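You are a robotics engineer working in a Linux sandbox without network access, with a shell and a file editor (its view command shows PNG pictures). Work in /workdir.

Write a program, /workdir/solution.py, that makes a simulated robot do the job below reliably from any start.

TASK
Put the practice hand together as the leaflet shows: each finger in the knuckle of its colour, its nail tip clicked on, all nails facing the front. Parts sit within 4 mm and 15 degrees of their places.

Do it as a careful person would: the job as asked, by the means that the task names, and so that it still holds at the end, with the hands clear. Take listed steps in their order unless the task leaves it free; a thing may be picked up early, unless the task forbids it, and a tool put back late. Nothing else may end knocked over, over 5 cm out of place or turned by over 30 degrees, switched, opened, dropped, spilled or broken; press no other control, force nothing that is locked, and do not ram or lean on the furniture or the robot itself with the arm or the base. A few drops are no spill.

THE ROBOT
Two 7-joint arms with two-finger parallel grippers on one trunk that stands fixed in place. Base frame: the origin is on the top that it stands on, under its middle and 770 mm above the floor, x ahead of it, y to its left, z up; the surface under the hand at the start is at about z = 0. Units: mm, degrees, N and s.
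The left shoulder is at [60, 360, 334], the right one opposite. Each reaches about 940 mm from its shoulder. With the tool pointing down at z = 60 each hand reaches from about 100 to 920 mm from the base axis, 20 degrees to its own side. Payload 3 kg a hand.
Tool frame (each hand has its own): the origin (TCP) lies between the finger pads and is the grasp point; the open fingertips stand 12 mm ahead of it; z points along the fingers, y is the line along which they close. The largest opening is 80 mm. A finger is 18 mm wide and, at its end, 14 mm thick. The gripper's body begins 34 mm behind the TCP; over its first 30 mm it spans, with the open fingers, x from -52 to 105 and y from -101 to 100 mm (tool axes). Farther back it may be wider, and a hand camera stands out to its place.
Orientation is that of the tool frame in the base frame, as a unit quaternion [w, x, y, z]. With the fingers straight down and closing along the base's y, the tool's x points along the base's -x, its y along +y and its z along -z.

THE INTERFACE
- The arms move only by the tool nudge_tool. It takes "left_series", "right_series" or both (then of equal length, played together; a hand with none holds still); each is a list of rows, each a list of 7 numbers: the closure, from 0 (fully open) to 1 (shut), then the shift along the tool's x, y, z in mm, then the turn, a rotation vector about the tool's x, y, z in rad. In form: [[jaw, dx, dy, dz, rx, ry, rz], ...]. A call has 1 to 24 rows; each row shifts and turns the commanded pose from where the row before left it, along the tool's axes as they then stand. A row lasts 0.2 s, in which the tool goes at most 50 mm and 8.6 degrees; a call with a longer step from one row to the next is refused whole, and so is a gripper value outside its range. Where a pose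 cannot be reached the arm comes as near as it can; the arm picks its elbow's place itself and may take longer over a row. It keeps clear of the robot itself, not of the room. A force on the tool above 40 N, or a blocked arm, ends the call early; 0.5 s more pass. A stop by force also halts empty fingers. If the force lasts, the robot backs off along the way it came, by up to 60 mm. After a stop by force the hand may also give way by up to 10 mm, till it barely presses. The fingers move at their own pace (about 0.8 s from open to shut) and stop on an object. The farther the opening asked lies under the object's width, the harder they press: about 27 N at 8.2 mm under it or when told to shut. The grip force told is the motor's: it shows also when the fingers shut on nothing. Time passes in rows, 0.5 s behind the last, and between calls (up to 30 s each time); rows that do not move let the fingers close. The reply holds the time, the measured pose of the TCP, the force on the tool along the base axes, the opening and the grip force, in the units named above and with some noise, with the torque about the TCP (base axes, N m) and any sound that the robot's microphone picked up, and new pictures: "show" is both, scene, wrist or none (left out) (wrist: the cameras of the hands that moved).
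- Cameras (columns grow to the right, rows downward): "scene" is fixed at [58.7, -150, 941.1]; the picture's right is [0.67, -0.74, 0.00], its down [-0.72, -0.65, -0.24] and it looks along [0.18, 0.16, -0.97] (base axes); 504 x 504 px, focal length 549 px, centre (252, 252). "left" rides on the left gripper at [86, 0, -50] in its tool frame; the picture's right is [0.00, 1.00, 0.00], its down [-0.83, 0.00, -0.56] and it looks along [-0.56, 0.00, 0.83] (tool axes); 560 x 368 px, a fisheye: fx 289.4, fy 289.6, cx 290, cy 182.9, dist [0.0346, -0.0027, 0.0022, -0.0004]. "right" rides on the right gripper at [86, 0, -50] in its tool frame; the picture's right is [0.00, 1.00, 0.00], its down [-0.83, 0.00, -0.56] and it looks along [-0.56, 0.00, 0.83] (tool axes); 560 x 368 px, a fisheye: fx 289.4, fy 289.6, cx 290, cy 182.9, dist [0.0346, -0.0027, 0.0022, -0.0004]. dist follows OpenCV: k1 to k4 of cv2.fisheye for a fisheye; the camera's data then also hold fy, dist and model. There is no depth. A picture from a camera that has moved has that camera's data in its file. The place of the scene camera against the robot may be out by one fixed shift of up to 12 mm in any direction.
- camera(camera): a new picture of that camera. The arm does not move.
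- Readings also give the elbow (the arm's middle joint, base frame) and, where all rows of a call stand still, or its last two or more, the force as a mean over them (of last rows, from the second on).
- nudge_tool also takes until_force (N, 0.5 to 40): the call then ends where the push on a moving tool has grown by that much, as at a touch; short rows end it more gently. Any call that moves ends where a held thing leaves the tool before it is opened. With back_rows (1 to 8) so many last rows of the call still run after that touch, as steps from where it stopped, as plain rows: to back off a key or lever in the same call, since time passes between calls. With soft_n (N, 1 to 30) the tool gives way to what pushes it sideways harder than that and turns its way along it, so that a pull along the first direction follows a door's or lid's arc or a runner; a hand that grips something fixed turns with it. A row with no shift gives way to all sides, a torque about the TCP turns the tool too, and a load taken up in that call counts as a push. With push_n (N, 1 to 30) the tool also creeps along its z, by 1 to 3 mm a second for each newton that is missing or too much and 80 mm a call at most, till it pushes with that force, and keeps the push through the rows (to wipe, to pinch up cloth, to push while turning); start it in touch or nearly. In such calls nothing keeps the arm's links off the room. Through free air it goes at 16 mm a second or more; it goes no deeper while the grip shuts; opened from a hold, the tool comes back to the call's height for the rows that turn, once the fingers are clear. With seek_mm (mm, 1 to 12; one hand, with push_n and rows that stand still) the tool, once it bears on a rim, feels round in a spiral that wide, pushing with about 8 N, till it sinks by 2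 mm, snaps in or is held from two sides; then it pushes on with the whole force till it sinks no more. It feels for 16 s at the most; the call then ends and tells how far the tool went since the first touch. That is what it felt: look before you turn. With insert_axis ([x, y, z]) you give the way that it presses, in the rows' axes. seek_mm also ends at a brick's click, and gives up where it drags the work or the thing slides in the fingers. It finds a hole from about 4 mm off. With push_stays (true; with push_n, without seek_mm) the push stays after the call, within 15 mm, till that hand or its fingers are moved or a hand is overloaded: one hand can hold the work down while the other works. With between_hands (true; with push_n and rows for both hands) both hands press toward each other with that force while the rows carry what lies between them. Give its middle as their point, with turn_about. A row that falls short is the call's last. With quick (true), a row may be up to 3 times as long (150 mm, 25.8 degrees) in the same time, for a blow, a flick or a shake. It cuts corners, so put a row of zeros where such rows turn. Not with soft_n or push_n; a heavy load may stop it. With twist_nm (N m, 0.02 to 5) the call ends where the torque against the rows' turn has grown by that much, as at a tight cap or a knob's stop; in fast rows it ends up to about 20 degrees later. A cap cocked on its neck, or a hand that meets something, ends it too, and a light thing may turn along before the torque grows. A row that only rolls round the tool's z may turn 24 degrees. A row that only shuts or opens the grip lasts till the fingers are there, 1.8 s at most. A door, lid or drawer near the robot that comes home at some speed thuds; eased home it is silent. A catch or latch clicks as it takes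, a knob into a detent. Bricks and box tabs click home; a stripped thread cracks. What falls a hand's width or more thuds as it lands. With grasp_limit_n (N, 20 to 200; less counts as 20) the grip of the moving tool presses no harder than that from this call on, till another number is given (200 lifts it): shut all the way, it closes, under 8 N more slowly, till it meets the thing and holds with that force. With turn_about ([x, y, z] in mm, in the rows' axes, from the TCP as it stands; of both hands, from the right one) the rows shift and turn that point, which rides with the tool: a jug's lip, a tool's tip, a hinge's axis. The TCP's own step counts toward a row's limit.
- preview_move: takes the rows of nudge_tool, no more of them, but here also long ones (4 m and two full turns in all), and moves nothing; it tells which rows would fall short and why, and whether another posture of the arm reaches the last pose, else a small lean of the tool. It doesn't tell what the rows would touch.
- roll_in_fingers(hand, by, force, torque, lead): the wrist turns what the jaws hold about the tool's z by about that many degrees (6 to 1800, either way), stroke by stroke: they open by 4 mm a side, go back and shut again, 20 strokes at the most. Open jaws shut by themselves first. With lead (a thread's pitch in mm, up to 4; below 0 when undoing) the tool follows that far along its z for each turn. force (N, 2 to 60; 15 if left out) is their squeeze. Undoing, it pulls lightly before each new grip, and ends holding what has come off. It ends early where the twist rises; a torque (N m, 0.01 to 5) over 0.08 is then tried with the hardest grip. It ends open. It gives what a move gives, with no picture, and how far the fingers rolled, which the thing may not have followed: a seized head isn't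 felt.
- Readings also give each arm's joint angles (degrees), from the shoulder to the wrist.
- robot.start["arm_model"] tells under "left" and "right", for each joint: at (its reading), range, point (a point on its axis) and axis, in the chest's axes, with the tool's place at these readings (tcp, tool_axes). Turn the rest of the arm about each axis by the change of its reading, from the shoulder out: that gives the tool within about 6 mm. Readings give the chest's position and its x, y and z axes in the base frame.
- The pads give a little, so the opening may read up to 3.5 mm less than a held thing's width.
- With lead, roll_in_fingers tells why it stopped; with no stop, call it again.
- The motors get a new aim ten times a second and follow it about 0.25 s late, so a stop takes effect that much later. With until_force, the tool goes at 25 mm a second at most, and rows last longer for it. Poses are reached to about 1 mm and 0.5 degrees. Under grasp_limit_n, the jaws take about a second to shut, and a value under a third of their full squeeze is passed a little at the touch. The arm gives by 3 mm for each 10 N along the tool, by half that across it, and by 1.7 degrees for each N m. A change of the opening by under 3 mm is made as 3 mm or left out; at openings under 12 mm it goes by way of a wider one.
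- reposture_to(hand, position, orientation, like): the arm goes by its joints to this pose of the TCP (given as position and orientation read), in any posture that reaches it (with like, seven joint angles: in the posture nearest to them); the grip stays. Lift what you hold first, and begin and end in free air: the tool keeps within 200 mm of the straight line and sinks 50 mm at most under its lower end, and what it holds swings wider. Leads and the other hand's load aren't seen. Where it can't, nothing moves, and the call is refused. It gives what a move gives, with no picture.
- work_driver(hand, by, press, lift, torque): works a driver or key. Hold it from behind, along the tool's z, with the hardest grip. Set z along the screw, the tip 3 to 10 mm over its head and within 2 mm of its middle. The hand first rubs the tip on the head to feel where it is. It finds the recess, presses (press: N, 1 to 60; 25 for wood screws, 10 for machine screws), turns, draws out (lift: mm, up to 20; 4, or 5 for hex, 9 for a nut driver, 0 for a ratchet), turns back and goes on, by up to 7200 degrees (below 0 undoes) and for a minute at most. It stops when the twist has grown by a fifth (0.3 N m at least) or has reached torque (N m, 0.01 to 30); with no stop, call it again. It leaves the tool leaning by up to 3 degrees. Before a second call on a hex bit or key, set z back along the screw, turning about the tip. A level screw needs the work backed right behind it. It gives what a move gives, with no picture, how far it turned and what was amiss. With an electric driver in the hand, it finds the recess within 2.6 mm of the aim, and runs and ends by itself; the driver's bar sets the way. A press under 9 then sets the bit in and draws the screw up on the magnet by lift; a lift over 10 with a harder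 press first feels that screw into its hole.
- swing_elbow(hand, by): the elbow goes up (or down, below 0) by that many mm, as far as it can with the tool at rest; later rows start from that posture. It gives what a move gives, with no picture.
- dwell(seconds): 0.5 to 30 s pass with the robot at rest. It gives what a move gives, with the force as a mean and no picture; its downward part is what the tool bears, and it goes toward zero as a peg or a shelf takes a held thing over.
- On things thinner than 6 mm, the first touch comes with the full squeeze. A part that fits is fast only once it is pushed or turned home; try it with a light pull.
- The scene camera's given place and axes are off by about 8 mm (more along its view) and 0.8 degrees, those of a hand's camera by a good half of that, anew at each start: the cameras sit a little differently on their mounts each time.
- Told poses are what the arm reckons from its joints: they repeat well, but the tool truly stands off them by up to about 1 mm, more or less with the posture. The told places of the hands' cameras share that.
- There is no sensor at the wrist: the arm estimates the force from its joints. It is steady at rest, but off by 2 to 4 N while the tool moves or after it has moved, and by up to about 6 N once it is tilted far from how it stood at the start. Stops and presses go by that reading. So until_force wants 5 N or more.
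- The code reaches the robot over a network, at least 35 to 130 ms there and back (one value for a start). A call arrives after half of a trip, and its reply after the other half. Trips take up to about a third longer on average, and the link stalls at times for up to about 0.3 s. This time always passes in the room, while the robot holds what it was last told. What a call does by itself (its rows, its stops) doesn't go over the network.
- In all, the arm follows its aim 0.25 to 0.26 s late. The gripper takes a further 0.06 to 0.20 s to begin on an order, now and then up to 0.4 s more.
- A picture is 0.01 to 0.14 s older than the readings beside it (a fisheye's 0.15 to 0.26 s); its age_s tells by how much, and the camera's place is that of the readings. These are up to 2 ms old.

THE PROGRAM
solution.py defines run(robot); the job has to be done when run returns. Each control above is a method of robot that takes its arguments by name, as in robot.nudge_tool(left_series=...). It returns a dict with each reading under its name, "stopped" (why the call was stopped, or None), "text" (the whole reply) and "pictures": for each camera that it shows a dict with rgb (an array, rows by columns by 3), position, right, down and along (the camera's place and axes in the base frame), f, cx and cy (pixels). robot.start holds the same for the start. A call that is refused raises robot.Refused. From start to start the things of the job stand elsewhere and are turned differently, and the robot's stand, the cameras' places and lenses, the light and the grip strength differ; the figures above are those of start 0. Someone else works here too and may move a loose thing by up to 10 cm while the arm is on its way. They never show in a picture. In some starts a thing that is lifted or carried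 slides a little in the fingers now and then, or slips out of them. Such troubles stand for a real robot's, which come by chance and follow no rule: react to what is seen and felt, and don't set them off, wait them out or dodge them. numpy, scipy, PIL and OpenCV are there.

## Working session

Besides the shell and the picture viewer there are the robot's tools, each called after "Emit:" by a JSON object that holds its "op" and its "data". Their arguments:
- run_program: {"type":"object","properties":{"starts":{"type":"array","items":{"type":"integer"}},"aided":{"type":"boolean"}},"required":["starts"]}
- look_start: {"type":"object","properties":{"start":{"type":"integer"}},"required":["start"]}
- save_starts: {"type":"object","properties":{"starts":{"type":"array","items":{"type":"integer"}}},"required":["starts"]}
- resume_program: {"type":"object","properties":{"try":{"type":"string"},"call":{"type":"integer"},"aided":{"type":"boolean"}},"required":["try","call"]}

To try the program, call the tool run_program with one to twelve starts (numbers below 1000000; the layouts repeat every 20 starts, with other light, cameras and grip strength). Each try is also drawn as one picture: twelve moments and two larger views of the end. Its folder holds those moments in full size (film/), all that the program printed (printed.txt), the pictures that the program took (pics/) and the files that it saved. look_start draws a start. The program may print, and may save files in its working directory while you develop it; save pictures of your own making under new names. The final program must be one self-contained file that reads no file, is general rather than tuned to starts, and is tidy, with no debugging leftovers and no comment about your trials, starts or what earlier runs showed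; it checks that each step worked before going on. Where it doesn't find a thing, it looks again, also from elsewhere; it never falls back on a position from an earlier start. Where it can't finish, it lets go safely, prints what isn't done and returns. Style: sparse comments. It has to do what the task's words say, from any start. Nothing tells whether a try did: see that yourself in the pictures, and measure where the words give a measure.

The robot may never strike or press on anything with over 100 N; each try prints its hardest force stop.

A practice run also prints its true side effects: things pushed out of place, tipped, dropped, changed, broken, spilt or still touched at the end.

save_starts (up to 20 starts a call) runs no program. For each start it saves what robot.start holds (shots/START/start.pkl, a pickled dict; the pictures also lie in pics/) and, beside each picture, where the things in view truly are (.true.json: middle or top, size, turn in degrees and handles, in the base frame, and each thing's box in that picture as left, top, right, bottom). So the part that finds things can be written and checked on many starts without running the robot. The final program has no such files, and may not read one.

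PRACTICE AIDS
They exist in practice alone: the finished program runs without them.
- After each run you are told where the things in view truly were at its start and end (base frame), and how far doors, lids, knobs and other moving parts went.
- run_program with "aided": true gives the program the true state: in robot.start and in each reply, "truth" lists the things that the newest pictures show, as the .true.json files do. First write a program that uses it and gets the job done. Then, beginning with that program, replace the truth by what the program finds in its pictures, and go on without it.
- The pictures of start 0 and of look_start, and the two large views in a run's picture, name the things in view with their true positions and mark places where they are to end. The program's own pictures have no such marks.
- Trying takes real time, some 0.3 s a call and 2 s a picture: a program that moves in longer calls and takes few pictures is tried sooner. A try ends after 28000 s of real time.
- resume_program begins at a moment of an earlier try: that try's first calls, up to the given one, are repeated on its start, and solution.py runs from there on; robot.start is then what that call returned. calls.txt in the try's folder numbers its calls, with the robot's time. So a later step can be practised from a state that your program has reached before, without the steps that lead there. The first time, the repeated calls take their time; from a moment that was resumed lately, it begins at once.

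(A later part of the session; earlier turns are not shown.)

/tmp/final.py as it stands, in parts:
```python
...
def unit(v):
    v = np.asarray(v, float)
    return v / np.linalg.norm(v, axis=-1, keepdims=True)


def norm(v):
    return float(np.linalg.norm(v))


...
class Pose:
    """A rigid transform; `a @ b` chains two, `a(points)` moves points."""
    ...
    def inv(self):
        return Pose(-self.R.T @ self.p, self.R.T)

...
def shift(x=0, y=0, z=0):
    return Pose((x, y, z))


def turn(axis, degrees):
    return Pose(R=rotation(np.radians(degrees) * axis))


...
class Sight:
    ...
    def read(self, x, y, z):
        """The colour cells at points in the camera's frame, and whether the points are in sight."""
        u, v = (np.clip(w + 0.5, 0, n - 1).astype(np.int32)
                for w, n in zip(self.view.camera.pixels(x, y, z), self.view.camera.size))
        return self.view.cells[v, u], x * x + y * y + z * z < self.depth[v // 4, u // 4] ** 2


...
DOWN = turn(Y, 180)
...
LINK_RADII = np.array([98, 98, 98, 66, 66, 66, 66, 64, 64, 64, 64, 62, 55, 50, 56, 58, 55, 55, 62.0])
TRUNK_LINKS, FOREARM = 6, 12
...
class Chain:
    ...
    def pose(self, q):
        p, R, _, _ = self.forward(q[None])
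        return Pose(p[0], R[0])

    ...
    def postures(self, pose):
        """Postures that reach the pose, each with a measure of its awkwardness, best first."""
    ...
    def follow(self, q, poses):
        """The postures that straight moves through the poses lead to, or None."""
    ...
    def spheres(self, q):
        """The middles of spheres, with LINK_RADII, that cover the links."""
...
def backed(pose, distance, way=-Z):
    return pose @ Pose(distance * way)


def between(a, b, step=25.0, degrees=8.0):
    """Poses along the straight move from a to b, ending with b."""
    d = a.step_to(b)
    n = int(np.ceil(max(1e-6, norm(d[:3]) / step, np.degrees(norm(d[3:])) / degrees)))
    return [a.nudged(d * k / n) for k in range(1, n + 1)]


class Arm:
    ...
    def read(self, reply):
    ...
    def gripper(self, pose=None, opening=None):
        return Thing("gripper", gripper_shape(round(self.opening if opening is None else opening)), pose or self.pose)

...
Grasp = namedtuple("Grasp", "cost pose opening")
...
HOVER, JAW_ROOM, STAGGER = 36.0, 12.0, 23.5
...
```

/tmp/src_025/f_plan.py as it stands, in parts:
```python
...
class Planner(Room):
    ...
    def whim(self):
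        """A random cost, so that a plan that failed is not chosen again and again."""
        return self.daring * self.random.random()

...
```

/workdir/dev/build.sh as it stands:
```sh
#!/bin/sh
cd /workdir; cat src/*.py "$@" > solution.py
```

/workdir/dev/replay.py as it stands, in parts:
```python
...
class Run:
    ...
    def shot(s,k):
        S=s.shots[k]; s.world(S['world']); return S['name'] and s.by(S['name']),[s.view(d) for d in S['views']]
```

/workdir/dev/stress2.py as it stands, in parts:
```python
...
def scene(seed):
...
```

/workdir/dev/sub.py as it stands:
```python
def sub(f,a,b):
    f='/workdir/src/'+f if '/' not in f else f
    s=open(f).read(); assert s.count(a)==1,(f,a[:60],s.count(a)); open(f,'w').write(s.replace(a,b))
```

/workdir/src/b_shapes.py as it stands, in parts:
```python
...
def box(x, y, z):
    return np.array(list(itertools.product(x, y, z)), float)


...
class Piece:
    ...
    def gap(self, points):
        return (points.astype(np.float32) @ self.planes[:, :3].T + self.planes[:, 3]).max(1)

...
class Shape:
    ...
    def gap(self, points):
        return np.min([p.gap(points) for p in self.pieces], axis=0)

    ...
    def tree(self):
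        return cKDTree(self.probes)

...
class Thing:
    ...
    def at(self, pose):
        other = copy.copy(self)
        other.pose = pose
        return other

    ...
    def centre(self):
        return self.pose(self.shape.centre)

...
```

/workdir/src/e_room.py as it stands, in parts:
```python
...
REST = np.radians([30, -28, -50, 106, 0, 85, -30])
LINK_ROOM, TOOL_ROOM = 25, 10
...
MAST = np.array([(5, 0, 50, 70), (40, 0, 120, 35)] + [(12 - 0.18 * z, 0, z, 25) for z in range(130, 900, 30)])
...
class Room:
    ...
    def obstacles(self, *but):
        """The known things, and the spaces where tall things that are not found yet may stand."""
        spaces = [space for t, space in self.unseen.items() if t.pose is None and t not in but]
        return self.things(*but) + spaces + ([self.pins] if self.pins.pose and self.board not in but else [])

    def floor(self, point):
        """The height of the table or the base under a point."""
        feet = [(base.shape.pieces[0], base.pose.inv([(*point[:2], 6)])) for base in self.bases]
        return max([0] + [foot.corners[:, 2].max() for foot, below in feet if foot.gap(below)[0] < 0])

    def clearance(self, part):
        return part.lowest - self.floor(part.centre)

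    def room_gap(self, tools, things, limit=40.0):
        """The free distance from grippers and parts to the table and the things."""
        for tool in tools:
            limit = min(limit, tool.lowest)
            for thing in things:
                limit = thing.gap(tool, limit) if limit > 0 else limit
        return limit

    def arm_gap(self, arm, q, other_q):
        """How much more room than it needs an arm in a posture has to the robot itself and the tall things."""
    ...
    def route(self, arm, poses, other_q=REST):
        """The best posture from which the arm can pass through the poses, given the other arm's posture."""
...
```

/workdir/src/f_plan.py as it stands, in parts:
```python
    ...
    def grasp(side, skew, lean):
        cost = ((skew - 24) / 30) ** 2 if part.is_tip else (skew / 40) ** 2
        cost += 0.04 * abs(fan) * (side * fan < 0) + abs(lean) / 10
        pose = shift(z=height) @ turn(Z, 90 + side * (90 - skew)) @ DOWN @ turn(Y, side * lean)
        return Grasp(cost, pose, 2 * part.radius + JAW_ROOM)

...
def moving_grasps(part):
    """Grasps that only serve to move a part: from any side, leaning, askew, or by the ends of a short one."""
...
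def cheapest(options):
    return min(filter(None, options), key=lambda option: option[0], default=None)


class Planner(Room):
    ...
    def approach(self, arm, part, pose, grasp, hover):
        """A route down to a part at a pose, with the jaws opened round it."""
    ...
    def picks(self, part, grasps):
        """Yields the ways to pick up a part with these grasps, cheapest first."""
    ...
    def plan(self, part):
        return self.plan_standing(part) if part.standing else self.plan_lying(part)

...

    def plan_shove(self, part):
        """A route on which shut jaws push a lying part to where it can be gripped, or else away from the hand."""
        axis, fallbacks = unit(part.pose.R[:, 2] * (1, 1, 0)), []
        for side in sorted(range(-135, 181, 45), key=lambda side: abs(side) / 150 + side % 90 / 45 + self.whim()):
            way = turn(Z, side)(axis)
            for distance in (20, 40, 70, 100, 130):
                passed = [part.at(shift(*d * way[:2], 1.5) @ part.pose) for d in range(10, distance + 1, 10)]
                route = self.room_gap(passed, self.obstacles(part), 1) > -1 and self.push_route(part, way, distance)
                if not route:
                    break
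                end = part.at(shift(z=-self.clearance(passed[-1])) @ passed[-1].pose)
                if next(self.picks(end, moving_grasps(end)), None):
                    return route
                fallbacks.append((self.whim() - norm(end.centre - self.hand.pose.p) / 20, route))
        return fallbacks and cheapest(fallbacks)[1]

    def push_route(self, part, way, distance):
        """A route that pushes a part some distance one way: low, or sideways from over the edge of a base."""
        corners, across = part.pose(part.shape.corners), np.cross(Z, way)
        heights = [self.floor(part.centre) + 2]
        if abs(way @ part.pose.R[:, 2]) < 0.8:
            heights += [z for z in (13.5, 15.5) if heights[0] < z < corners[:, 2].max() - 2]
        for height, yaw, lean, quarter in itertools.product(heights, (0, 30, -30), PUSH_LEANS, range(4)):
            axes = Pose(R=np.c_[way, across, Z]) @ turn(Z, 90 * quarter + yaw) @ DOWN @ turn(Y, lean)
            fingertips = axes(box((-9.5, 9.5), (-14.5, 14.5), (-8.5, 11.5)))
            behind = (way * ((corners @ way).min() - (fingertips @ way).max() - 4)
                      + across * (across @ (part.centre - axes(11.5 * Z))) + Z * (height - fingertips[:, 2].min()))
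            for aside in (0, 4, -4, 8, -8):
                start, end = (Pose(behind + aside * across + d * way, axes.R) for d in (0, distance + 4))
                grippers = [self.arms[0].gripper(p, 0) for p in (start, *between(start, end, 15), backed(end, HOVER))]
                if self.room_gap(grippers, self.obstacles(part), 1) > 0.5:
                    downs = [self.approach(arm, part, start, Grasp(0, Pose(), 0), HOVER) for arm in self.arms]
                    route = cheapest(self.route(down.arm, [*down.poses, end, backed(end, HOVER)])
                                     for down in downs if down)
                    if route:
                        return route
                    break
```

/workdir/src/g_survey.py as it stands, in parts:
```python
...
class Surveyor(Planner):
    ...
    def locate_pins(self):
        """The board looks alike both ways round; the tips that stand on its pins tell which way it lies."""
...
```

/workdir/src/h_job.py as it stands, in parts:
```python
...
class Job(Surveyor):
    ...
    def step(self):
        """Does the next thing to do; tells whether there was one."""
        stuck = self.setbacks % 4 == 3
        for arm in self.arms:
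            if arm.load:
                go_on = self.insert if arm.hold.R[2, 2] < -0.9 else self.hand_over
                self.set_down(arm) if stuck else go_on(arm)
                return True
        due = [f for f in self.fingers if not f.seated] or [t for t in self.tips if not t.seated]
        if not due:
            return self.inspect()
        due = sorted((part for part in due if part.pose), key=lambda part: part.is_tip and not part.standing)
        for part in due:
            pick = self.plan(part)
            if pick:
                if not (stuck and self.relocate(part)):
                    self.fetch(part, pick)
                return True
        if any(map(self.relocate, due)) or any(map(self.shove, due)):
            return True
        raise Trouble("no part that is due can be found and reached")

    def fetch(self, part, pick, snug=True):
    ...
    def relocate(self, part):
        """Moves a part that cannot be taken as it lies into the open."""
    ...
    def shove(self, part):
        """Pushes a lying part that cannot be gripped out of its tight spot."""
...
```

View /workdir/v/a.png

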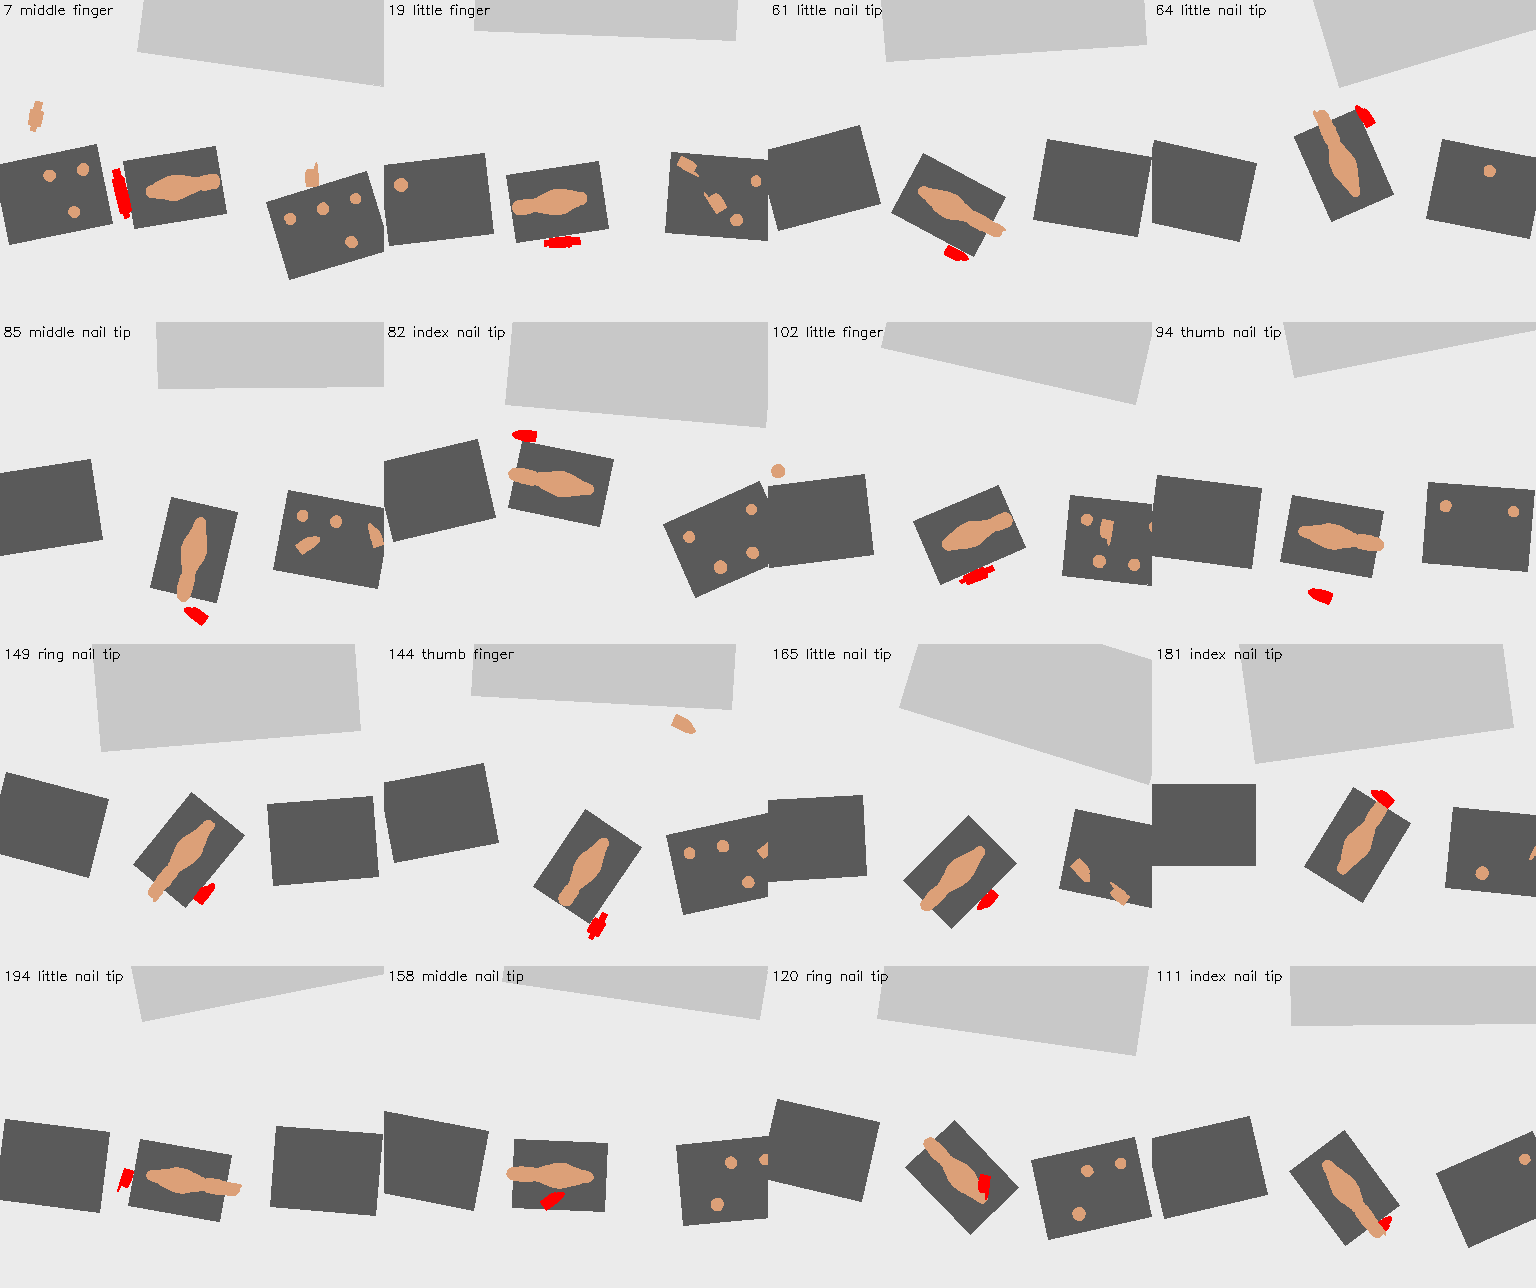

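```bash
cd /workdir/dev; cat > t129.py <<'EOF'
from stress2 import *
import collections
def diag(s):
    j,part,w=scene(s); axis=unit(part.pose.R[:,2]*(1,1,0)); out=['%d %s %s'%(s,part.name,part.centre.round())]
    for side in (0,180,90,-90):
        way=turn(Z,side)(axis); c=collections.Counter()
        free_d=max([0]+[d for d in (20,40,70,100,130) if j.room_gap([part.at(shift(*e*way[:2],1.5)@part.pose) for e in range(10,d+1,10)],j.obstacles(part),1)>-1])
        corners, across = part.pose(part.shape.corners), np.cross(Z, way); distance=70
        for height,yaw,lean,quarter in itertools.product([j.floor(part.centre)+2]+[15.5]*(side%180!=0),(0,30,-30),PUSH_LEANS,range(4)):
            axes = Pose(R=np.c_[way, across, Z]) @ turn(Z, 90 * quarter + yaw) @ DOWN @ turn(Y, lean)
            fingertips = axes(box((-9.5, 9.5), (-14.5, 14.5), (-8.5, 11.5)))
            behind = (way * ((corners @ way).min() - (fingertips @ way).max() - 4) + across * (across @ (part.centre - axes(11.5 * Z))) + Z * (height - fingertips[:, 2].min()))
            for aside in (0, 4, -4, 8, -8):
                start, end = (Pose(behind + aside * across + d * way, axes.R) for d in (0, distance + 4))
                if j.room_gap([j.arms[0].gripper(p, 0) for p in (start, *between(start, end, 15), backed(end, HOVER))], j.obstacles(part), 1) > 0.5:
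                    c['clear']+=1
                    for arm in j.arms:
                        ps_=arm.chain.postures(start); c['ik']+=bool(ps_)
                        c['gap']+=any(j.arm_gap(arm,q,REST)>0 for _,q in ps_)
                        c['route']+=bool(j.route(arm,[backed(start,HOVER),start]))
                        d=j.approach(arm,part,start,Grasp(0,Pose(),0),HOVER); c['appr']+=bool(d)
                        c['all']+=bool(d and j.route(arm,[*d.poses,end,backed(end,HOVER)]))
                    break
        out.append('   side %d free %d %s'%(side,free_d,dict(c)))
    print('\n'.join(out),flush=True)
if __name__=='__main__': mp.Pool(2).map(diag,list(map(int,sys.argv[1].split(','))),1)
EOF
timeout 500 python3 t129.py 19,61,102,165,149,94,181,82,194,85
```

```text
19 little finger [210.  23.   9.]
   side 0 free 130 {'clear': 14, 'ik': 27, 'gap': 2, 'route': 2, 'appr': 1, 'all': 0}
   side 180 free 130 {'clear': 9, 'ik': 18, 'gap': 0, 'route': 0, 'appr': 0, 'all': 0}
   side 90 free 130 {'clear': 1, 'ik': 2, 'gap': 0, 'route': 0, 'appr': 0, 'all': 0}
   side -90 free 0 {}
61 little nail tip [189.   6.   8.]
   side 0 free 130 {'clear': 14, 'ik': 27, 'gap': 7, 'route': 2, 'appr': 2, 'all': 0}
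   side 180 free 130 {'clear': 14, 'ik': 27, 'gap': 0, 'route': 0, 'appr': 0, 'all': 0}
   side 90 free 0 {}
   side -90 free 130 {'clear': 7, 'ik': 13, 'gap': 0, 'route': 0, 'appr': 0, 'all': 0}
102 little finger [192. -27.   9.]
   side 0 free 130 {'clear': 13, 'ik': 24, 'gap': 7, 'route': 3, 'appr': 2, 'all': 0}
   side 180 free 100 {'clear': 14, 'ik': 27, 'gap': 0, 'route': 0, 'appr': 0, 'all': 0}
   side 90 free 130 {'clear': 1, 'ik': 2, 'gap': 1, 'route': 0, 'appr': 0, 'all': 0}
   side -90 free 0 {}
165 little nail tip [185. -43.   8.]
   side 0 free 130 {'clear': 10, 'ik': 17, 'gap': 6, 'route': 3, 'appr': 2, 'all': 0}
   side 180 free 130 {'clear': 12, 'ik': 23, 'gap': 0, 'route': 0, 'appr': 0, 'all': 0}
   side 90 free 130 {'clear': 1, 'ik': 2, 'gap': 0, 'route': 0, 'appr': 0, 'all': 0}
   side -90 free 0 {}
149 ring nail tip [200. -20.   9.]
   side 0 free 130 {'clear': 9, 'ik': 16, 'gap': 0, 'route': 0, 'appr': 0, 'all': 0}
   side 180 free 130 {'clear': 6, 'ik': 11, 'gap': 8, 'route': 7, 'appr': 5, 'all': 0}
   side 90 free 0 {}
   side -90 free 130 {'clear': 2, 'ik': 4, 'gap': 0, 'route': 0, 'appr': 0, 'all': 0}
181 index nail tip [354. -60.   9.]
   side 0 free 70 {}
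   side 180 free 130 {}
   side 90 free 0 {}
   side -90 free 100 {}
82 index nail tip [418.  85.   9.]
   side 0 free 130 {}
   side 180 free 130 {}
   side 90 free 0 {}
   side -90 free 40 {}
94 thumb nail tip [160.  41.  10.]
   side 0 free 100 {'clear': 27, 'ik': 53, 'gap': 0, 'route': 0, 'appr': 0, 'all': 0}
   side 180 free 130 {'clear': 27, 'ik': 50, 'gap': 8, 'route': 6, 'appr': 5, 'all': 0}
   side 90 free 130 {'clear': 22, 'ik': 42, 'gap': 1, 'route': 1, 'appr': 1, 'all': 0}
   side -90 free 20 {'clear': 7, 'ik': 14, 'gap': 0, 'route': 0, 'appr': 0, 'all': 0}
194 little nail tip [253. 108.   8.]
   side 0 free 130 {'clear': 1, 'ik': 2, 'gap': 0, 'route': 0, 'appr': 0, 'all': 0}
   side 180 free 130 {'clear': 2, 'ik': 4, 'gap': 1, 'route': 0, 'appr': 0, 'all': 0}
   side 90 free 0 {'clear': 1, 'ik': 2, 'gap': 2, 'route': 2, 'appr': 2, 'all': 1}
   side -90 free 20 {}
85 middle nail tip [130.  -5.  10.]
   side 0 free 130 {'clear': 2, 'ik': 4, 'gap': 0, 'route': 0, 'appr': 0, 'all': 0}
   side 180 free 130 {'clear': 1, 'ik': 2, 'gap': 0, 'route': 0, 'appr': 0, 'all': 0}
   side 90 free 130 {'clear': 9, 'ik': 17, 'gap': 0, 'route': 0, 'appr': 0, 'all': 0}
   side -90 free 0 {'clear': 8, 'ik': 15, 'gap': 0, 'route': 0, 'appr': 0, 'all': 0}
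```

```bash
cd /workdir/dev; cat > t130.py <<'EOF'
from stress2 import *
import collections
def terms(self,arm,q,other_q=REST):
    other = self.other(arm); T={}
    mine, theirs = arm.chain.spheres(q), other.chain.spheres(other_q)
    moving, radii = mine[TRUNK_LINKS:], LINK_RADII[TRUNK_LINKS:]
    def ball(name,av):
        if len(av):
            G=np.linalg.norm(moving[:, None] - av[:, :3], axis=2) - radii[:, None] - av[:, 3]; T[name+str(G.min(1).argmin()+TRUNK_LINKS)]=G.min()-TOOL_ROOM
    ball('other',np.c_[theirs, LINK_RADII+15]); ball('mast',MAST+(0,0,0,15)); ball('seated',np.array([np.r_[part.centre, part.shape.radius] for part in self.parts if part.seated and part.pose]))
    own = np.linalg.norm(mine[FOREARM:, None] - mine[:TRUNK_LINKS], axis=2) - LINK_RADII[:TRUNK_LINKS]
    T['own']=(own.min(1) - LINK_RADII[FOREARM:]).min() - LINK_ROOM
    gripper = arm.gripper(arm.chain.pose(q), 40)
    for n,balls in (('g-other',np.c_[theirs, LINK_RADII]),('g-mast',MAST),('g-own',np.c_[mine, LINK_RADII][:TRUNK_LINKS + 2])):
        T[n]=(gripper.shape.tree.query(gripper.pose.inv(balls[:, :3]))[0] - balls[:, 3]).min()-TOOL_ROOM
    T['table']=(moving[:, 2] - radii).min()-TOOL_ROOM; T['x']=gripper.pose.p[0]-90
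    for t in self.obstacles(self.block, self.board, *self.parts):
        G=t.shape.gap(t.pose.inv(moving)) - radii; T[t.name[-4:]+str(G.argmin()+TRUNK_LINKS)]=G.min()-TOOL_ROOM
    return T
def diag(s):
    j,part,w=scene(s); axis=unit(part.pose.R[:,2]*(1,1,0)); out=['%d %s %s'%(s,part.name,part.centre.round())]
    for side in (0,180):
        way=turn(Z,side)(axis); res=[]
        corners, across = part.pose(part.shape.corners), np.cross(Z, way); distance=70
        for height,yaw,lean,quarter in itertools.product([j.floor(part.centre)+2],(0,30,-30),PUSH_LEANS,range(4)):
            axes = Pose(R=np.c_[way, across, Z]) @ turn(Z, 90 * quarter + yaw) @ DOWN @ turn(Y, lean)
            fingertips = axes(box((-9.5, 9.5), (-14.5, 14.5), (-8.5, 11.5)))
            behind = (way * ((corners @ way).min() - (fingertips @ way).max() - 4) + across * (across @ (part.centre - axes(11.5 * Z))) + Z * (height - fingertips[:, 2].min()))
            for aside in (0, 4, -4, 8, -8):
                start, end = (Pose(behind + aside * across + d * way, axes.R) for d in (0, distance + 4))
                if j.room_gap([j.arms[0].gripper(p, 0) for p in (start, *between(start, end, 15), backed(end, HOVER))], j.obstacles(part), 1) > 0.5:
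                    for arm in j.arms:
                        for _,q in arm.chain.postures(start):
                            path=arm.chain.follow(q,between(start,end))
                            if not path: continue
                            T={}
                            for qq in (q,path[-1]):
                                for k,v in terms(j,arm,qq).items(): T[k]=min(v,T.get(k,99))
                            res.append((min(T.values()),arm.side,(yaw,lean,quarter),{k:round(float(v)) for k,v in T.items() if v<3}))
                    break
        for r in sorted(res,key=lambda r:-r[0])[:2]: out.append('   side %d %s'%(side,r[1:]))
    print('\n'.join(out),flush=True)
if __name__=='__main__': mp.Pool(2).map(diag,list(map(int,sys.argv[1].split(','))),1)
EOF
timeout 500 python3 t130.py 19,61,102,165,149,94
```

```text
19 little finger [210.  23.   9.]
   side 0 ('right', (30, -15, 3), {'seated18': -5, 'g-mast': 1})
   side 0 ('right', (30, -15, 3), {'seated15': -17, 'g-mast': 1})
   side 180 ('right', (30, 30, 3), {'mast18': -19})
   side 180 ('left', (30, 30, 3), {'mast18': -19})
61 little nail tip [189.   6.   8.]
   side 0 ('right', (-30, -15, 1), {'seated15': -19, 'g-mast': -23, 'mast18': -11})
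   side 0 ('left', (0, -15, 1), {'seated18': -8, 'g-mast': -29, 'mast18': -20})
   side 180 ('right', (-30, -15, 3), {'mast18': -16, 'seated15': -18, 'g-mast': -19})
   side 180 ('right', (-30, -15, 3), {'mast18': -16, 'seated15': -29, 'g-mast': -19})
102 little finger [192. -27.   9.]
   side 0 ('right', (0, -15, 3), {'seated18': -5, 'own': 3, 'g-mast': -15, 'mast18': -11})
   side 0 ('right', (0, -15, 3), {'mast18': -11, 'seated15': -16, 'g-mast': -15, 'seated14': -12})
   side 180 ('left', (30, -15, 1), {'mast18': -16, 'seated18': 3, 'g-mast': -18, 'seated15': -10})
   side 180 ('left', (30, -15, 1), {'mast18': -16, 'seated18': -4, 'g-mast': -18})
165 little nail tip [185. -43.   8.]
   side 0 ('left', (30, 45, 1), {'other16': -4, 'g-mast': -22})
   side 0 ('left', (30, 45, 1), {'other16': -4, 'g-mast': -22})
   side 180 ('left', (30, 45, 3), {'other16': -5, 'g-mast': -33})
   side 180 ('left', (30, 45, 3), {'other16': -5, 'g-mast': -33})
149 ring nail tip [200. -20.   9.]
   side 0 ('left', (30, 45, 3), {'mast10': -20, 'g-mast': -25, 'mast8': -20})
   side 0 ('left', (30, 45, 3), {'g-mast': -25})
   side 180 ('left', (30, 45, 1), {'g-mast': -13})
   side 180 ('left', (30, 45, 1), {'mast8': -10, 'g-mast': -13, 'mast12': -4})
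94 thumb nail tip [160.  41.  10.]
   side 0 ('left', (-30, 0, 3), {'mast18': -11, 'seated18': -16, 'g-mast': -11})
   side 0 ('right', (0, 0, 3), {'mast18': -10, 'seated18': -16, 'g-mast': -24, 'mast14': -8})
   side 180 ('left', (-30, 0, 1), {'mast18': -8, 'seated18': -16, 'g-mast': -14})
   side 180 ('right', (0, 0, 1), {'mast14': -8, 'seated18': -16, 'g-mast': -23, 'mast18': -9})
```

```bash
cd /workdir/dev; cat > /tmp/p.py <<'EOF'
from sub import sub
s=open('/workdir/src/f_plan.py').read()
a=s.index("    def plan_shove("); b=s.index("    def push_route(")
s=s[:a]+'''    def plan_shove(self, part):
        """A route on which shut jaws push a lying part to where it can be gripped, or else into more room."""
        axis, fallbacks = unit(part.pose.R[:, 2] * (1, 1, 0)), []
        edges = min(self.bases, key=part.gap).pose.R[:, :2].T
        ways = [*(turn(Z, side)(axis) for side in range(0, 360, 45)), *edges, *-edges]
        for way in sorted(ways, key=lambda way: 2 * abs(way @ axis * np.cross(way, axis)[2]) - way @ axis / 2 + self.whim()):
            for distance in (20, 40, 70, 100, 130):
                passed = [part.at(shift(*d * way[:2], 1.5) @ part.pose) for d in range(10, distance + 1, 10)]
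                route = self.room_gap(passed, self.obstacles(part), 1) > -1 and self.push_route(part, way, distance)
                if not route:
                    break
                end = part.at(shift(z=-self.clearance(passed[-1])) @ passed[-1].pose)
                if next(self.picks(end, moving_grasps(end)), None):
                    return route
                room = min(norm(end.centre - self.hand.pose.p), end.centre[0], 500 - end.centre[0])
                fallbacks.append((self.whim() - room / 20, route))
        return fallbacks and cheapest(fallbacks)[1]

'''+s[b:]
open('/workdir/src/f_plan.py','w').write(s)
sub('h_job.py','''        due = sorted((part for part in due if part.pose), key=lambda part: part.is_tip and not part.standing)
        for part in due:
            pick = self.plan(part)
            if pick:
                if not (stuck and self.relocate(part)):
                    self.fetch(part, pick)
                return True
''','''        due = sorted((part for part in due if part.pose), key=lambda part: part.is_tip and not part.standing)
        by_the_hand = [part for part in due if not part.standing and self.hand.gap(part, 60) < 60]
        for part in sorted(due, key=lambda part: part not in by_the_hand):
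            pick = self.plan(part)
            if pick:
                if not (stuck and self.relocate(part)):
                    self.fetch(part, pick)
                return True
            if part in by_the_hand and (self.relocate(part) or self.shove(part)):
                return True
''')
EOF
PYTHONPATH=. python3 /tmp/p.py; cat > t131.py <<'EOF'
from stress2 import *
r=Run('046_start124'); j=r.job
for k in (31,47):
    r.shot(k); j.locate_pins(); p=r.by('little finger')
    for a in j.arms: a.q=REST.copy(); a.pose=a.aim=a.chain.pose(REST); a.opening=32
    t0=time.time(); print(k,j.hand.gap(p,60),j.plan(p),[(round(x.cost,1),x.route.arm.side,x.grasp.opening) for x in itertools.islice(j.picks(p,moving_grasps(p)),4)],time.time()-t0)
    rt=j.plan_shove(p); print(rt and (rt.arm.side,rt.poses[2].p,rt.poses[3].p,rt.poses[2].R[:,2]),time.time()-t0)
EOF
python3 t131.py; timeout 500 python3 stress2.py $(cat /tmp/stuck1) > /tmp/s3.txt; wc -l < /tmp/s3.txt; grep -v "take" /tmp/s3.txt
```

```text
31 7.794715881347656 None [(np.float64(4.5), 'right', np.float64(69.0)), (np.float64(4.6), 'left', np.float64(69.0)), (np.float64(4.8), 'left', np.float64(69.0))] 1.3666846752166748
('right', array([287.5 , 133.76,  15.47]), array([311.32, 136.75,  15.46]), array([ 0.03, -0.26, -0.97])) 5.144079685211182
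47 14.5162353515625 None [] 1.16463041305542
('right', array([296.95, 134.04,  15.76]), array([320.77, 137.03,  15.78]), array([ 0.03, -0.26, -0.97])) 6.596935033798218
30
7 middle finger edge of practice hand [87. -5. 10.] [-0.1  1.   0. ] 25s ['shove 20 z30', 'shove 40 z17', 'shove 20 z17']
31 middle nail tip free z14 [-59.  -3.  23.] [-1.  -0.2  0. ] 9s ['STUCK']
19 little finger edge of practice hand [ -2. -65.   9.] [-1.   0.1  0. ] 57s ['shove 20 z16', 'shove 20 z16', 'shove 20 z16']
61 little nail tip edge of practice hand [-50.  65.   8.] [-1. -0.  0.] 13s ['STUCK']
64 little nail tip edge of practice hand [-61.  64.   9.] [-1.  -0.1  0. ] 18s ['shove 20 z17', 'STUCK']
65 little nail tip free z14 [-62.  21.  23.] [ 1.  -0.2  0. ] 24s ['shove 20 z31', 'STUCK']
85 middle nail tip free z0 [-99. -26.  10.] [0.4 0.9 0. ] 19s ['STUCK']
82 index nail tip edge of practice hand [-74.  65.   9.] [-1.  -0.1  0. ] 49s ['shove 20 z16', 'shove 20 z30', 'STUCK']
102 little finger edge of practice hand [15. 65.  9.] [1. 0. 0.] 30s ['shove 20 z17', 'STUCK']
111 index nail tip edge of practice hand [-86. -13.   9.] [-0.1 -1.   0. ] 192s ['shove 40 z30', 'shove 20 z28', 'shove 20 z17']
120 ring nail tip free z14 [35. 13. 23.] [ 0.6 -0.8  0. ] 17s ['shove 20 z31', 'STUCK']
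94 thumb nail tip free z0 [ 3. 97. 10.] [ 1.  -0.2  0. ] 262s ['shove 20 z17', 'shove 40 z17', 'STUCK']
```

```bash
cd /workdir; cat dev/e32.py; grep "survey#" runs/046_start124/log.txt | cut -c1-40; grep -n "^29[678] " runs/046_start124/calls.txt; cat > dev/e33.py <<'EOF'

FROM = ('046_start124', 31)


def SETUP(job):
    job.surveyed = True; job.locate_pins(); job.setbacks = 1
    job.tips_all = job.tips
    def stop():
        if all(f.seated for f in job.fingers): raise SystemExit
        return Job.step(job)
    job.step = stop
EOF
sh dev/build.sh dev/dbg.py dev/e33.py
```

```text
FROM = ('043_start108', 47)
def SETUP(job):
    job.surveyed = True; job.locate_pins()
    arm = [a for a in job.arms if a.load][0]
    def work():
        first = arm.hold
        home = job.push_in(arm, job.hand.pose @ arm.load.seat @ shift(0.3, 0.9))
        dbg('pushed', home, tilt(first, arm.hold))
        if not home and tilt(first, arm.hold) > 10:
            arm.go(backed(arm.aim, HOVER), 12)
            job.set_down(arm)
        job.tips = []
        job.inspect = lambda: False
        job.assemble(); job.finish()
    job.work = work
c87 t156 r150 survey#0 
c297 t483 r437 survey#31 
c513 t856 r780 survey#47 
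c591 t997 r899 survey#49 
c683 t1156 r1022 survey#51 
296:296 483.3 s nudge_tool
297:297 483.4 s camera
298:298 492.0 s nudge_tool
```

```bash
cd /workdir; ls dev | tail -60; cat dev/e33.py; wc -l src/*.py
```

```text
t44.py
t45.py
t46.py
t47.py
t48.py
t49.py
t5.py
t50.py
t51.py
t52.py
t53.py
t54.py
t55.py
t56.py
t57.py
t58.py
t59.py
t6.py
t60.py
t61.py
t62.py
t63.py
t64.py
t65.py
t66.py
t67.py
t68.py
t69.py
t7.py
t70.py
t71.py
t72.py
t73.py
t74.py
t75.py
t76.py
t77.py
t78.py
t79.py
t8.py
t80.py
t81.py
t82.py
t83.py
t84.py
t85.py
t86.py
t87.py
t9.py
t90.py
t91.py
t92.py
t93.py
t94.py
t95.py
t96.py
t97.py
t98.py
t99.py
truth.py

FROM = ('046_start124', 31)


def SETUP(job):
    job.surveyed = True; job.locate_pins(); job.setbacks = 1
    job.tips_all = job.tips
    def stop():
        if all(f.seated for f in job.fingers): raise SystemExit
        return Job.step(job)
    job.step = stop
   86 src/a_math.py
  246 src/b_shapes.py
  258 src/c_vision.py
  176 src/c_zsearch.py
  220 src/d_arm.py
  199 src/e_room.py
  243 src/f_plan.py
  218 src/g_survey.py
  316 src/h_job.py
 1962 total
```

Emit:
{"op": "resume_program", "data": {"try": "046_start124", "call": 297}}

```text
start 124: the program ran to its end; ended at 2533 s after 1263 calls; force stops 0; side effects: wj little on the floor; picture: runs/047_start124/film.png
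truly, at the start (base frame, mm): practice hand middle [335.0, 29.0, 66.0], turned -117.0 degrees; practice thumb middle [392.0, 302.0, 10.0], turned -83.0 degrees; practice index finger middle [317.0, 182.0, 40.0], turned -103.0 degrees; practice middle finger middle [243.0, 256.0, 45.0], turned -75.0 degrees; practice ring finger middle [311.0, 236.0, 42.0], turned -58.0 degrees; practice little finger middle [250.0, 200.0, 34.0], turned -93.0 degrees; red nail tip middle [228.0, -239.0, 31.0], turned -91.0 degrees; yellow nail tip middle [298.0, -250.0, 31.0], turned -66.0 degrees; green nail tip middle [253.0, -283.0, 21.0], turned -106.0 degrees; blue nail tip middle [284.0, -197.0, 31.0], turned -84.0 degrees; purple nail tip middle [311.0, -304.0, 31.0], turned -62.0 degrees; practice hand leaflet middle [616.0, -79.0, 133.0], turned -100.0 degrees; nail tip board middle [269.0, -257.0, 9.0], turned -76.0 degrees
truly, at the end (base frame, mm): practice hand middle [335.0, 29.0, 66.0], turned -117.0 degrees; practice thumb middle [367.0, 91.0, 98.0], turned -122.0 degrees; practice index finger middle [353.0, 64.0, 147.0], turned -117.0 degrees; practice middle finger middle [340.0, 39.0, 156.0], turned -118.0 degrees; practice ring finger middle [328.0, 15.0, 150.0], turned -118.0 degrees; red nail tip middle [228.0, -239.0, 31.0], turned -91.0 degrees; yellow nail tip middle [298.0, -250.0, 31.0], turned -66.0 degrees; green nail tip middle [253.0, -283.0, 21.0], turned -106.0 degrees; blue nail tip middle [284.0, -197.0, 31.0], turned -84.0 degrees; purple nail tip middle [311.0, -304.0, 31.0], turned -62.0 degrees; nail tip board middle [269.0, -257.0, 9.0], turned -76.0 degrees; practice hand leaflet middle [616.0, -79.0, 133.0], turned -100.0 degrees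; hair roller middle [350.0, -754.0, 133.0], turned -180.0 degrees
truly, parts that move: make-up case lid turns from 0 (shut) to 100 (open) degrees: -0 at the start, -0 to -0 on the way, -0 at the end; white drawer unit top drawer slides from 0 (shut) to 250 (open) mm: 0 at the start, 0 to 0 on the way, 0 at the end; cocoa matte eyeshadow palette lid turns from 0 (shut) to 115 (open) degrees: -0 at the start, -0 to -0 on the way, -0 at the end; white drawer unit middle drawer slides from 0 (shut) to 250 (open) mm: -0 at the start, -0 to -0 on the way, -0 at the end
the little finger slipped out
no part that is due can be found and reached
no part that is due can be found and reached
no part that is due can be found and reached
no part that is due can be found and reached
too many troubles
```

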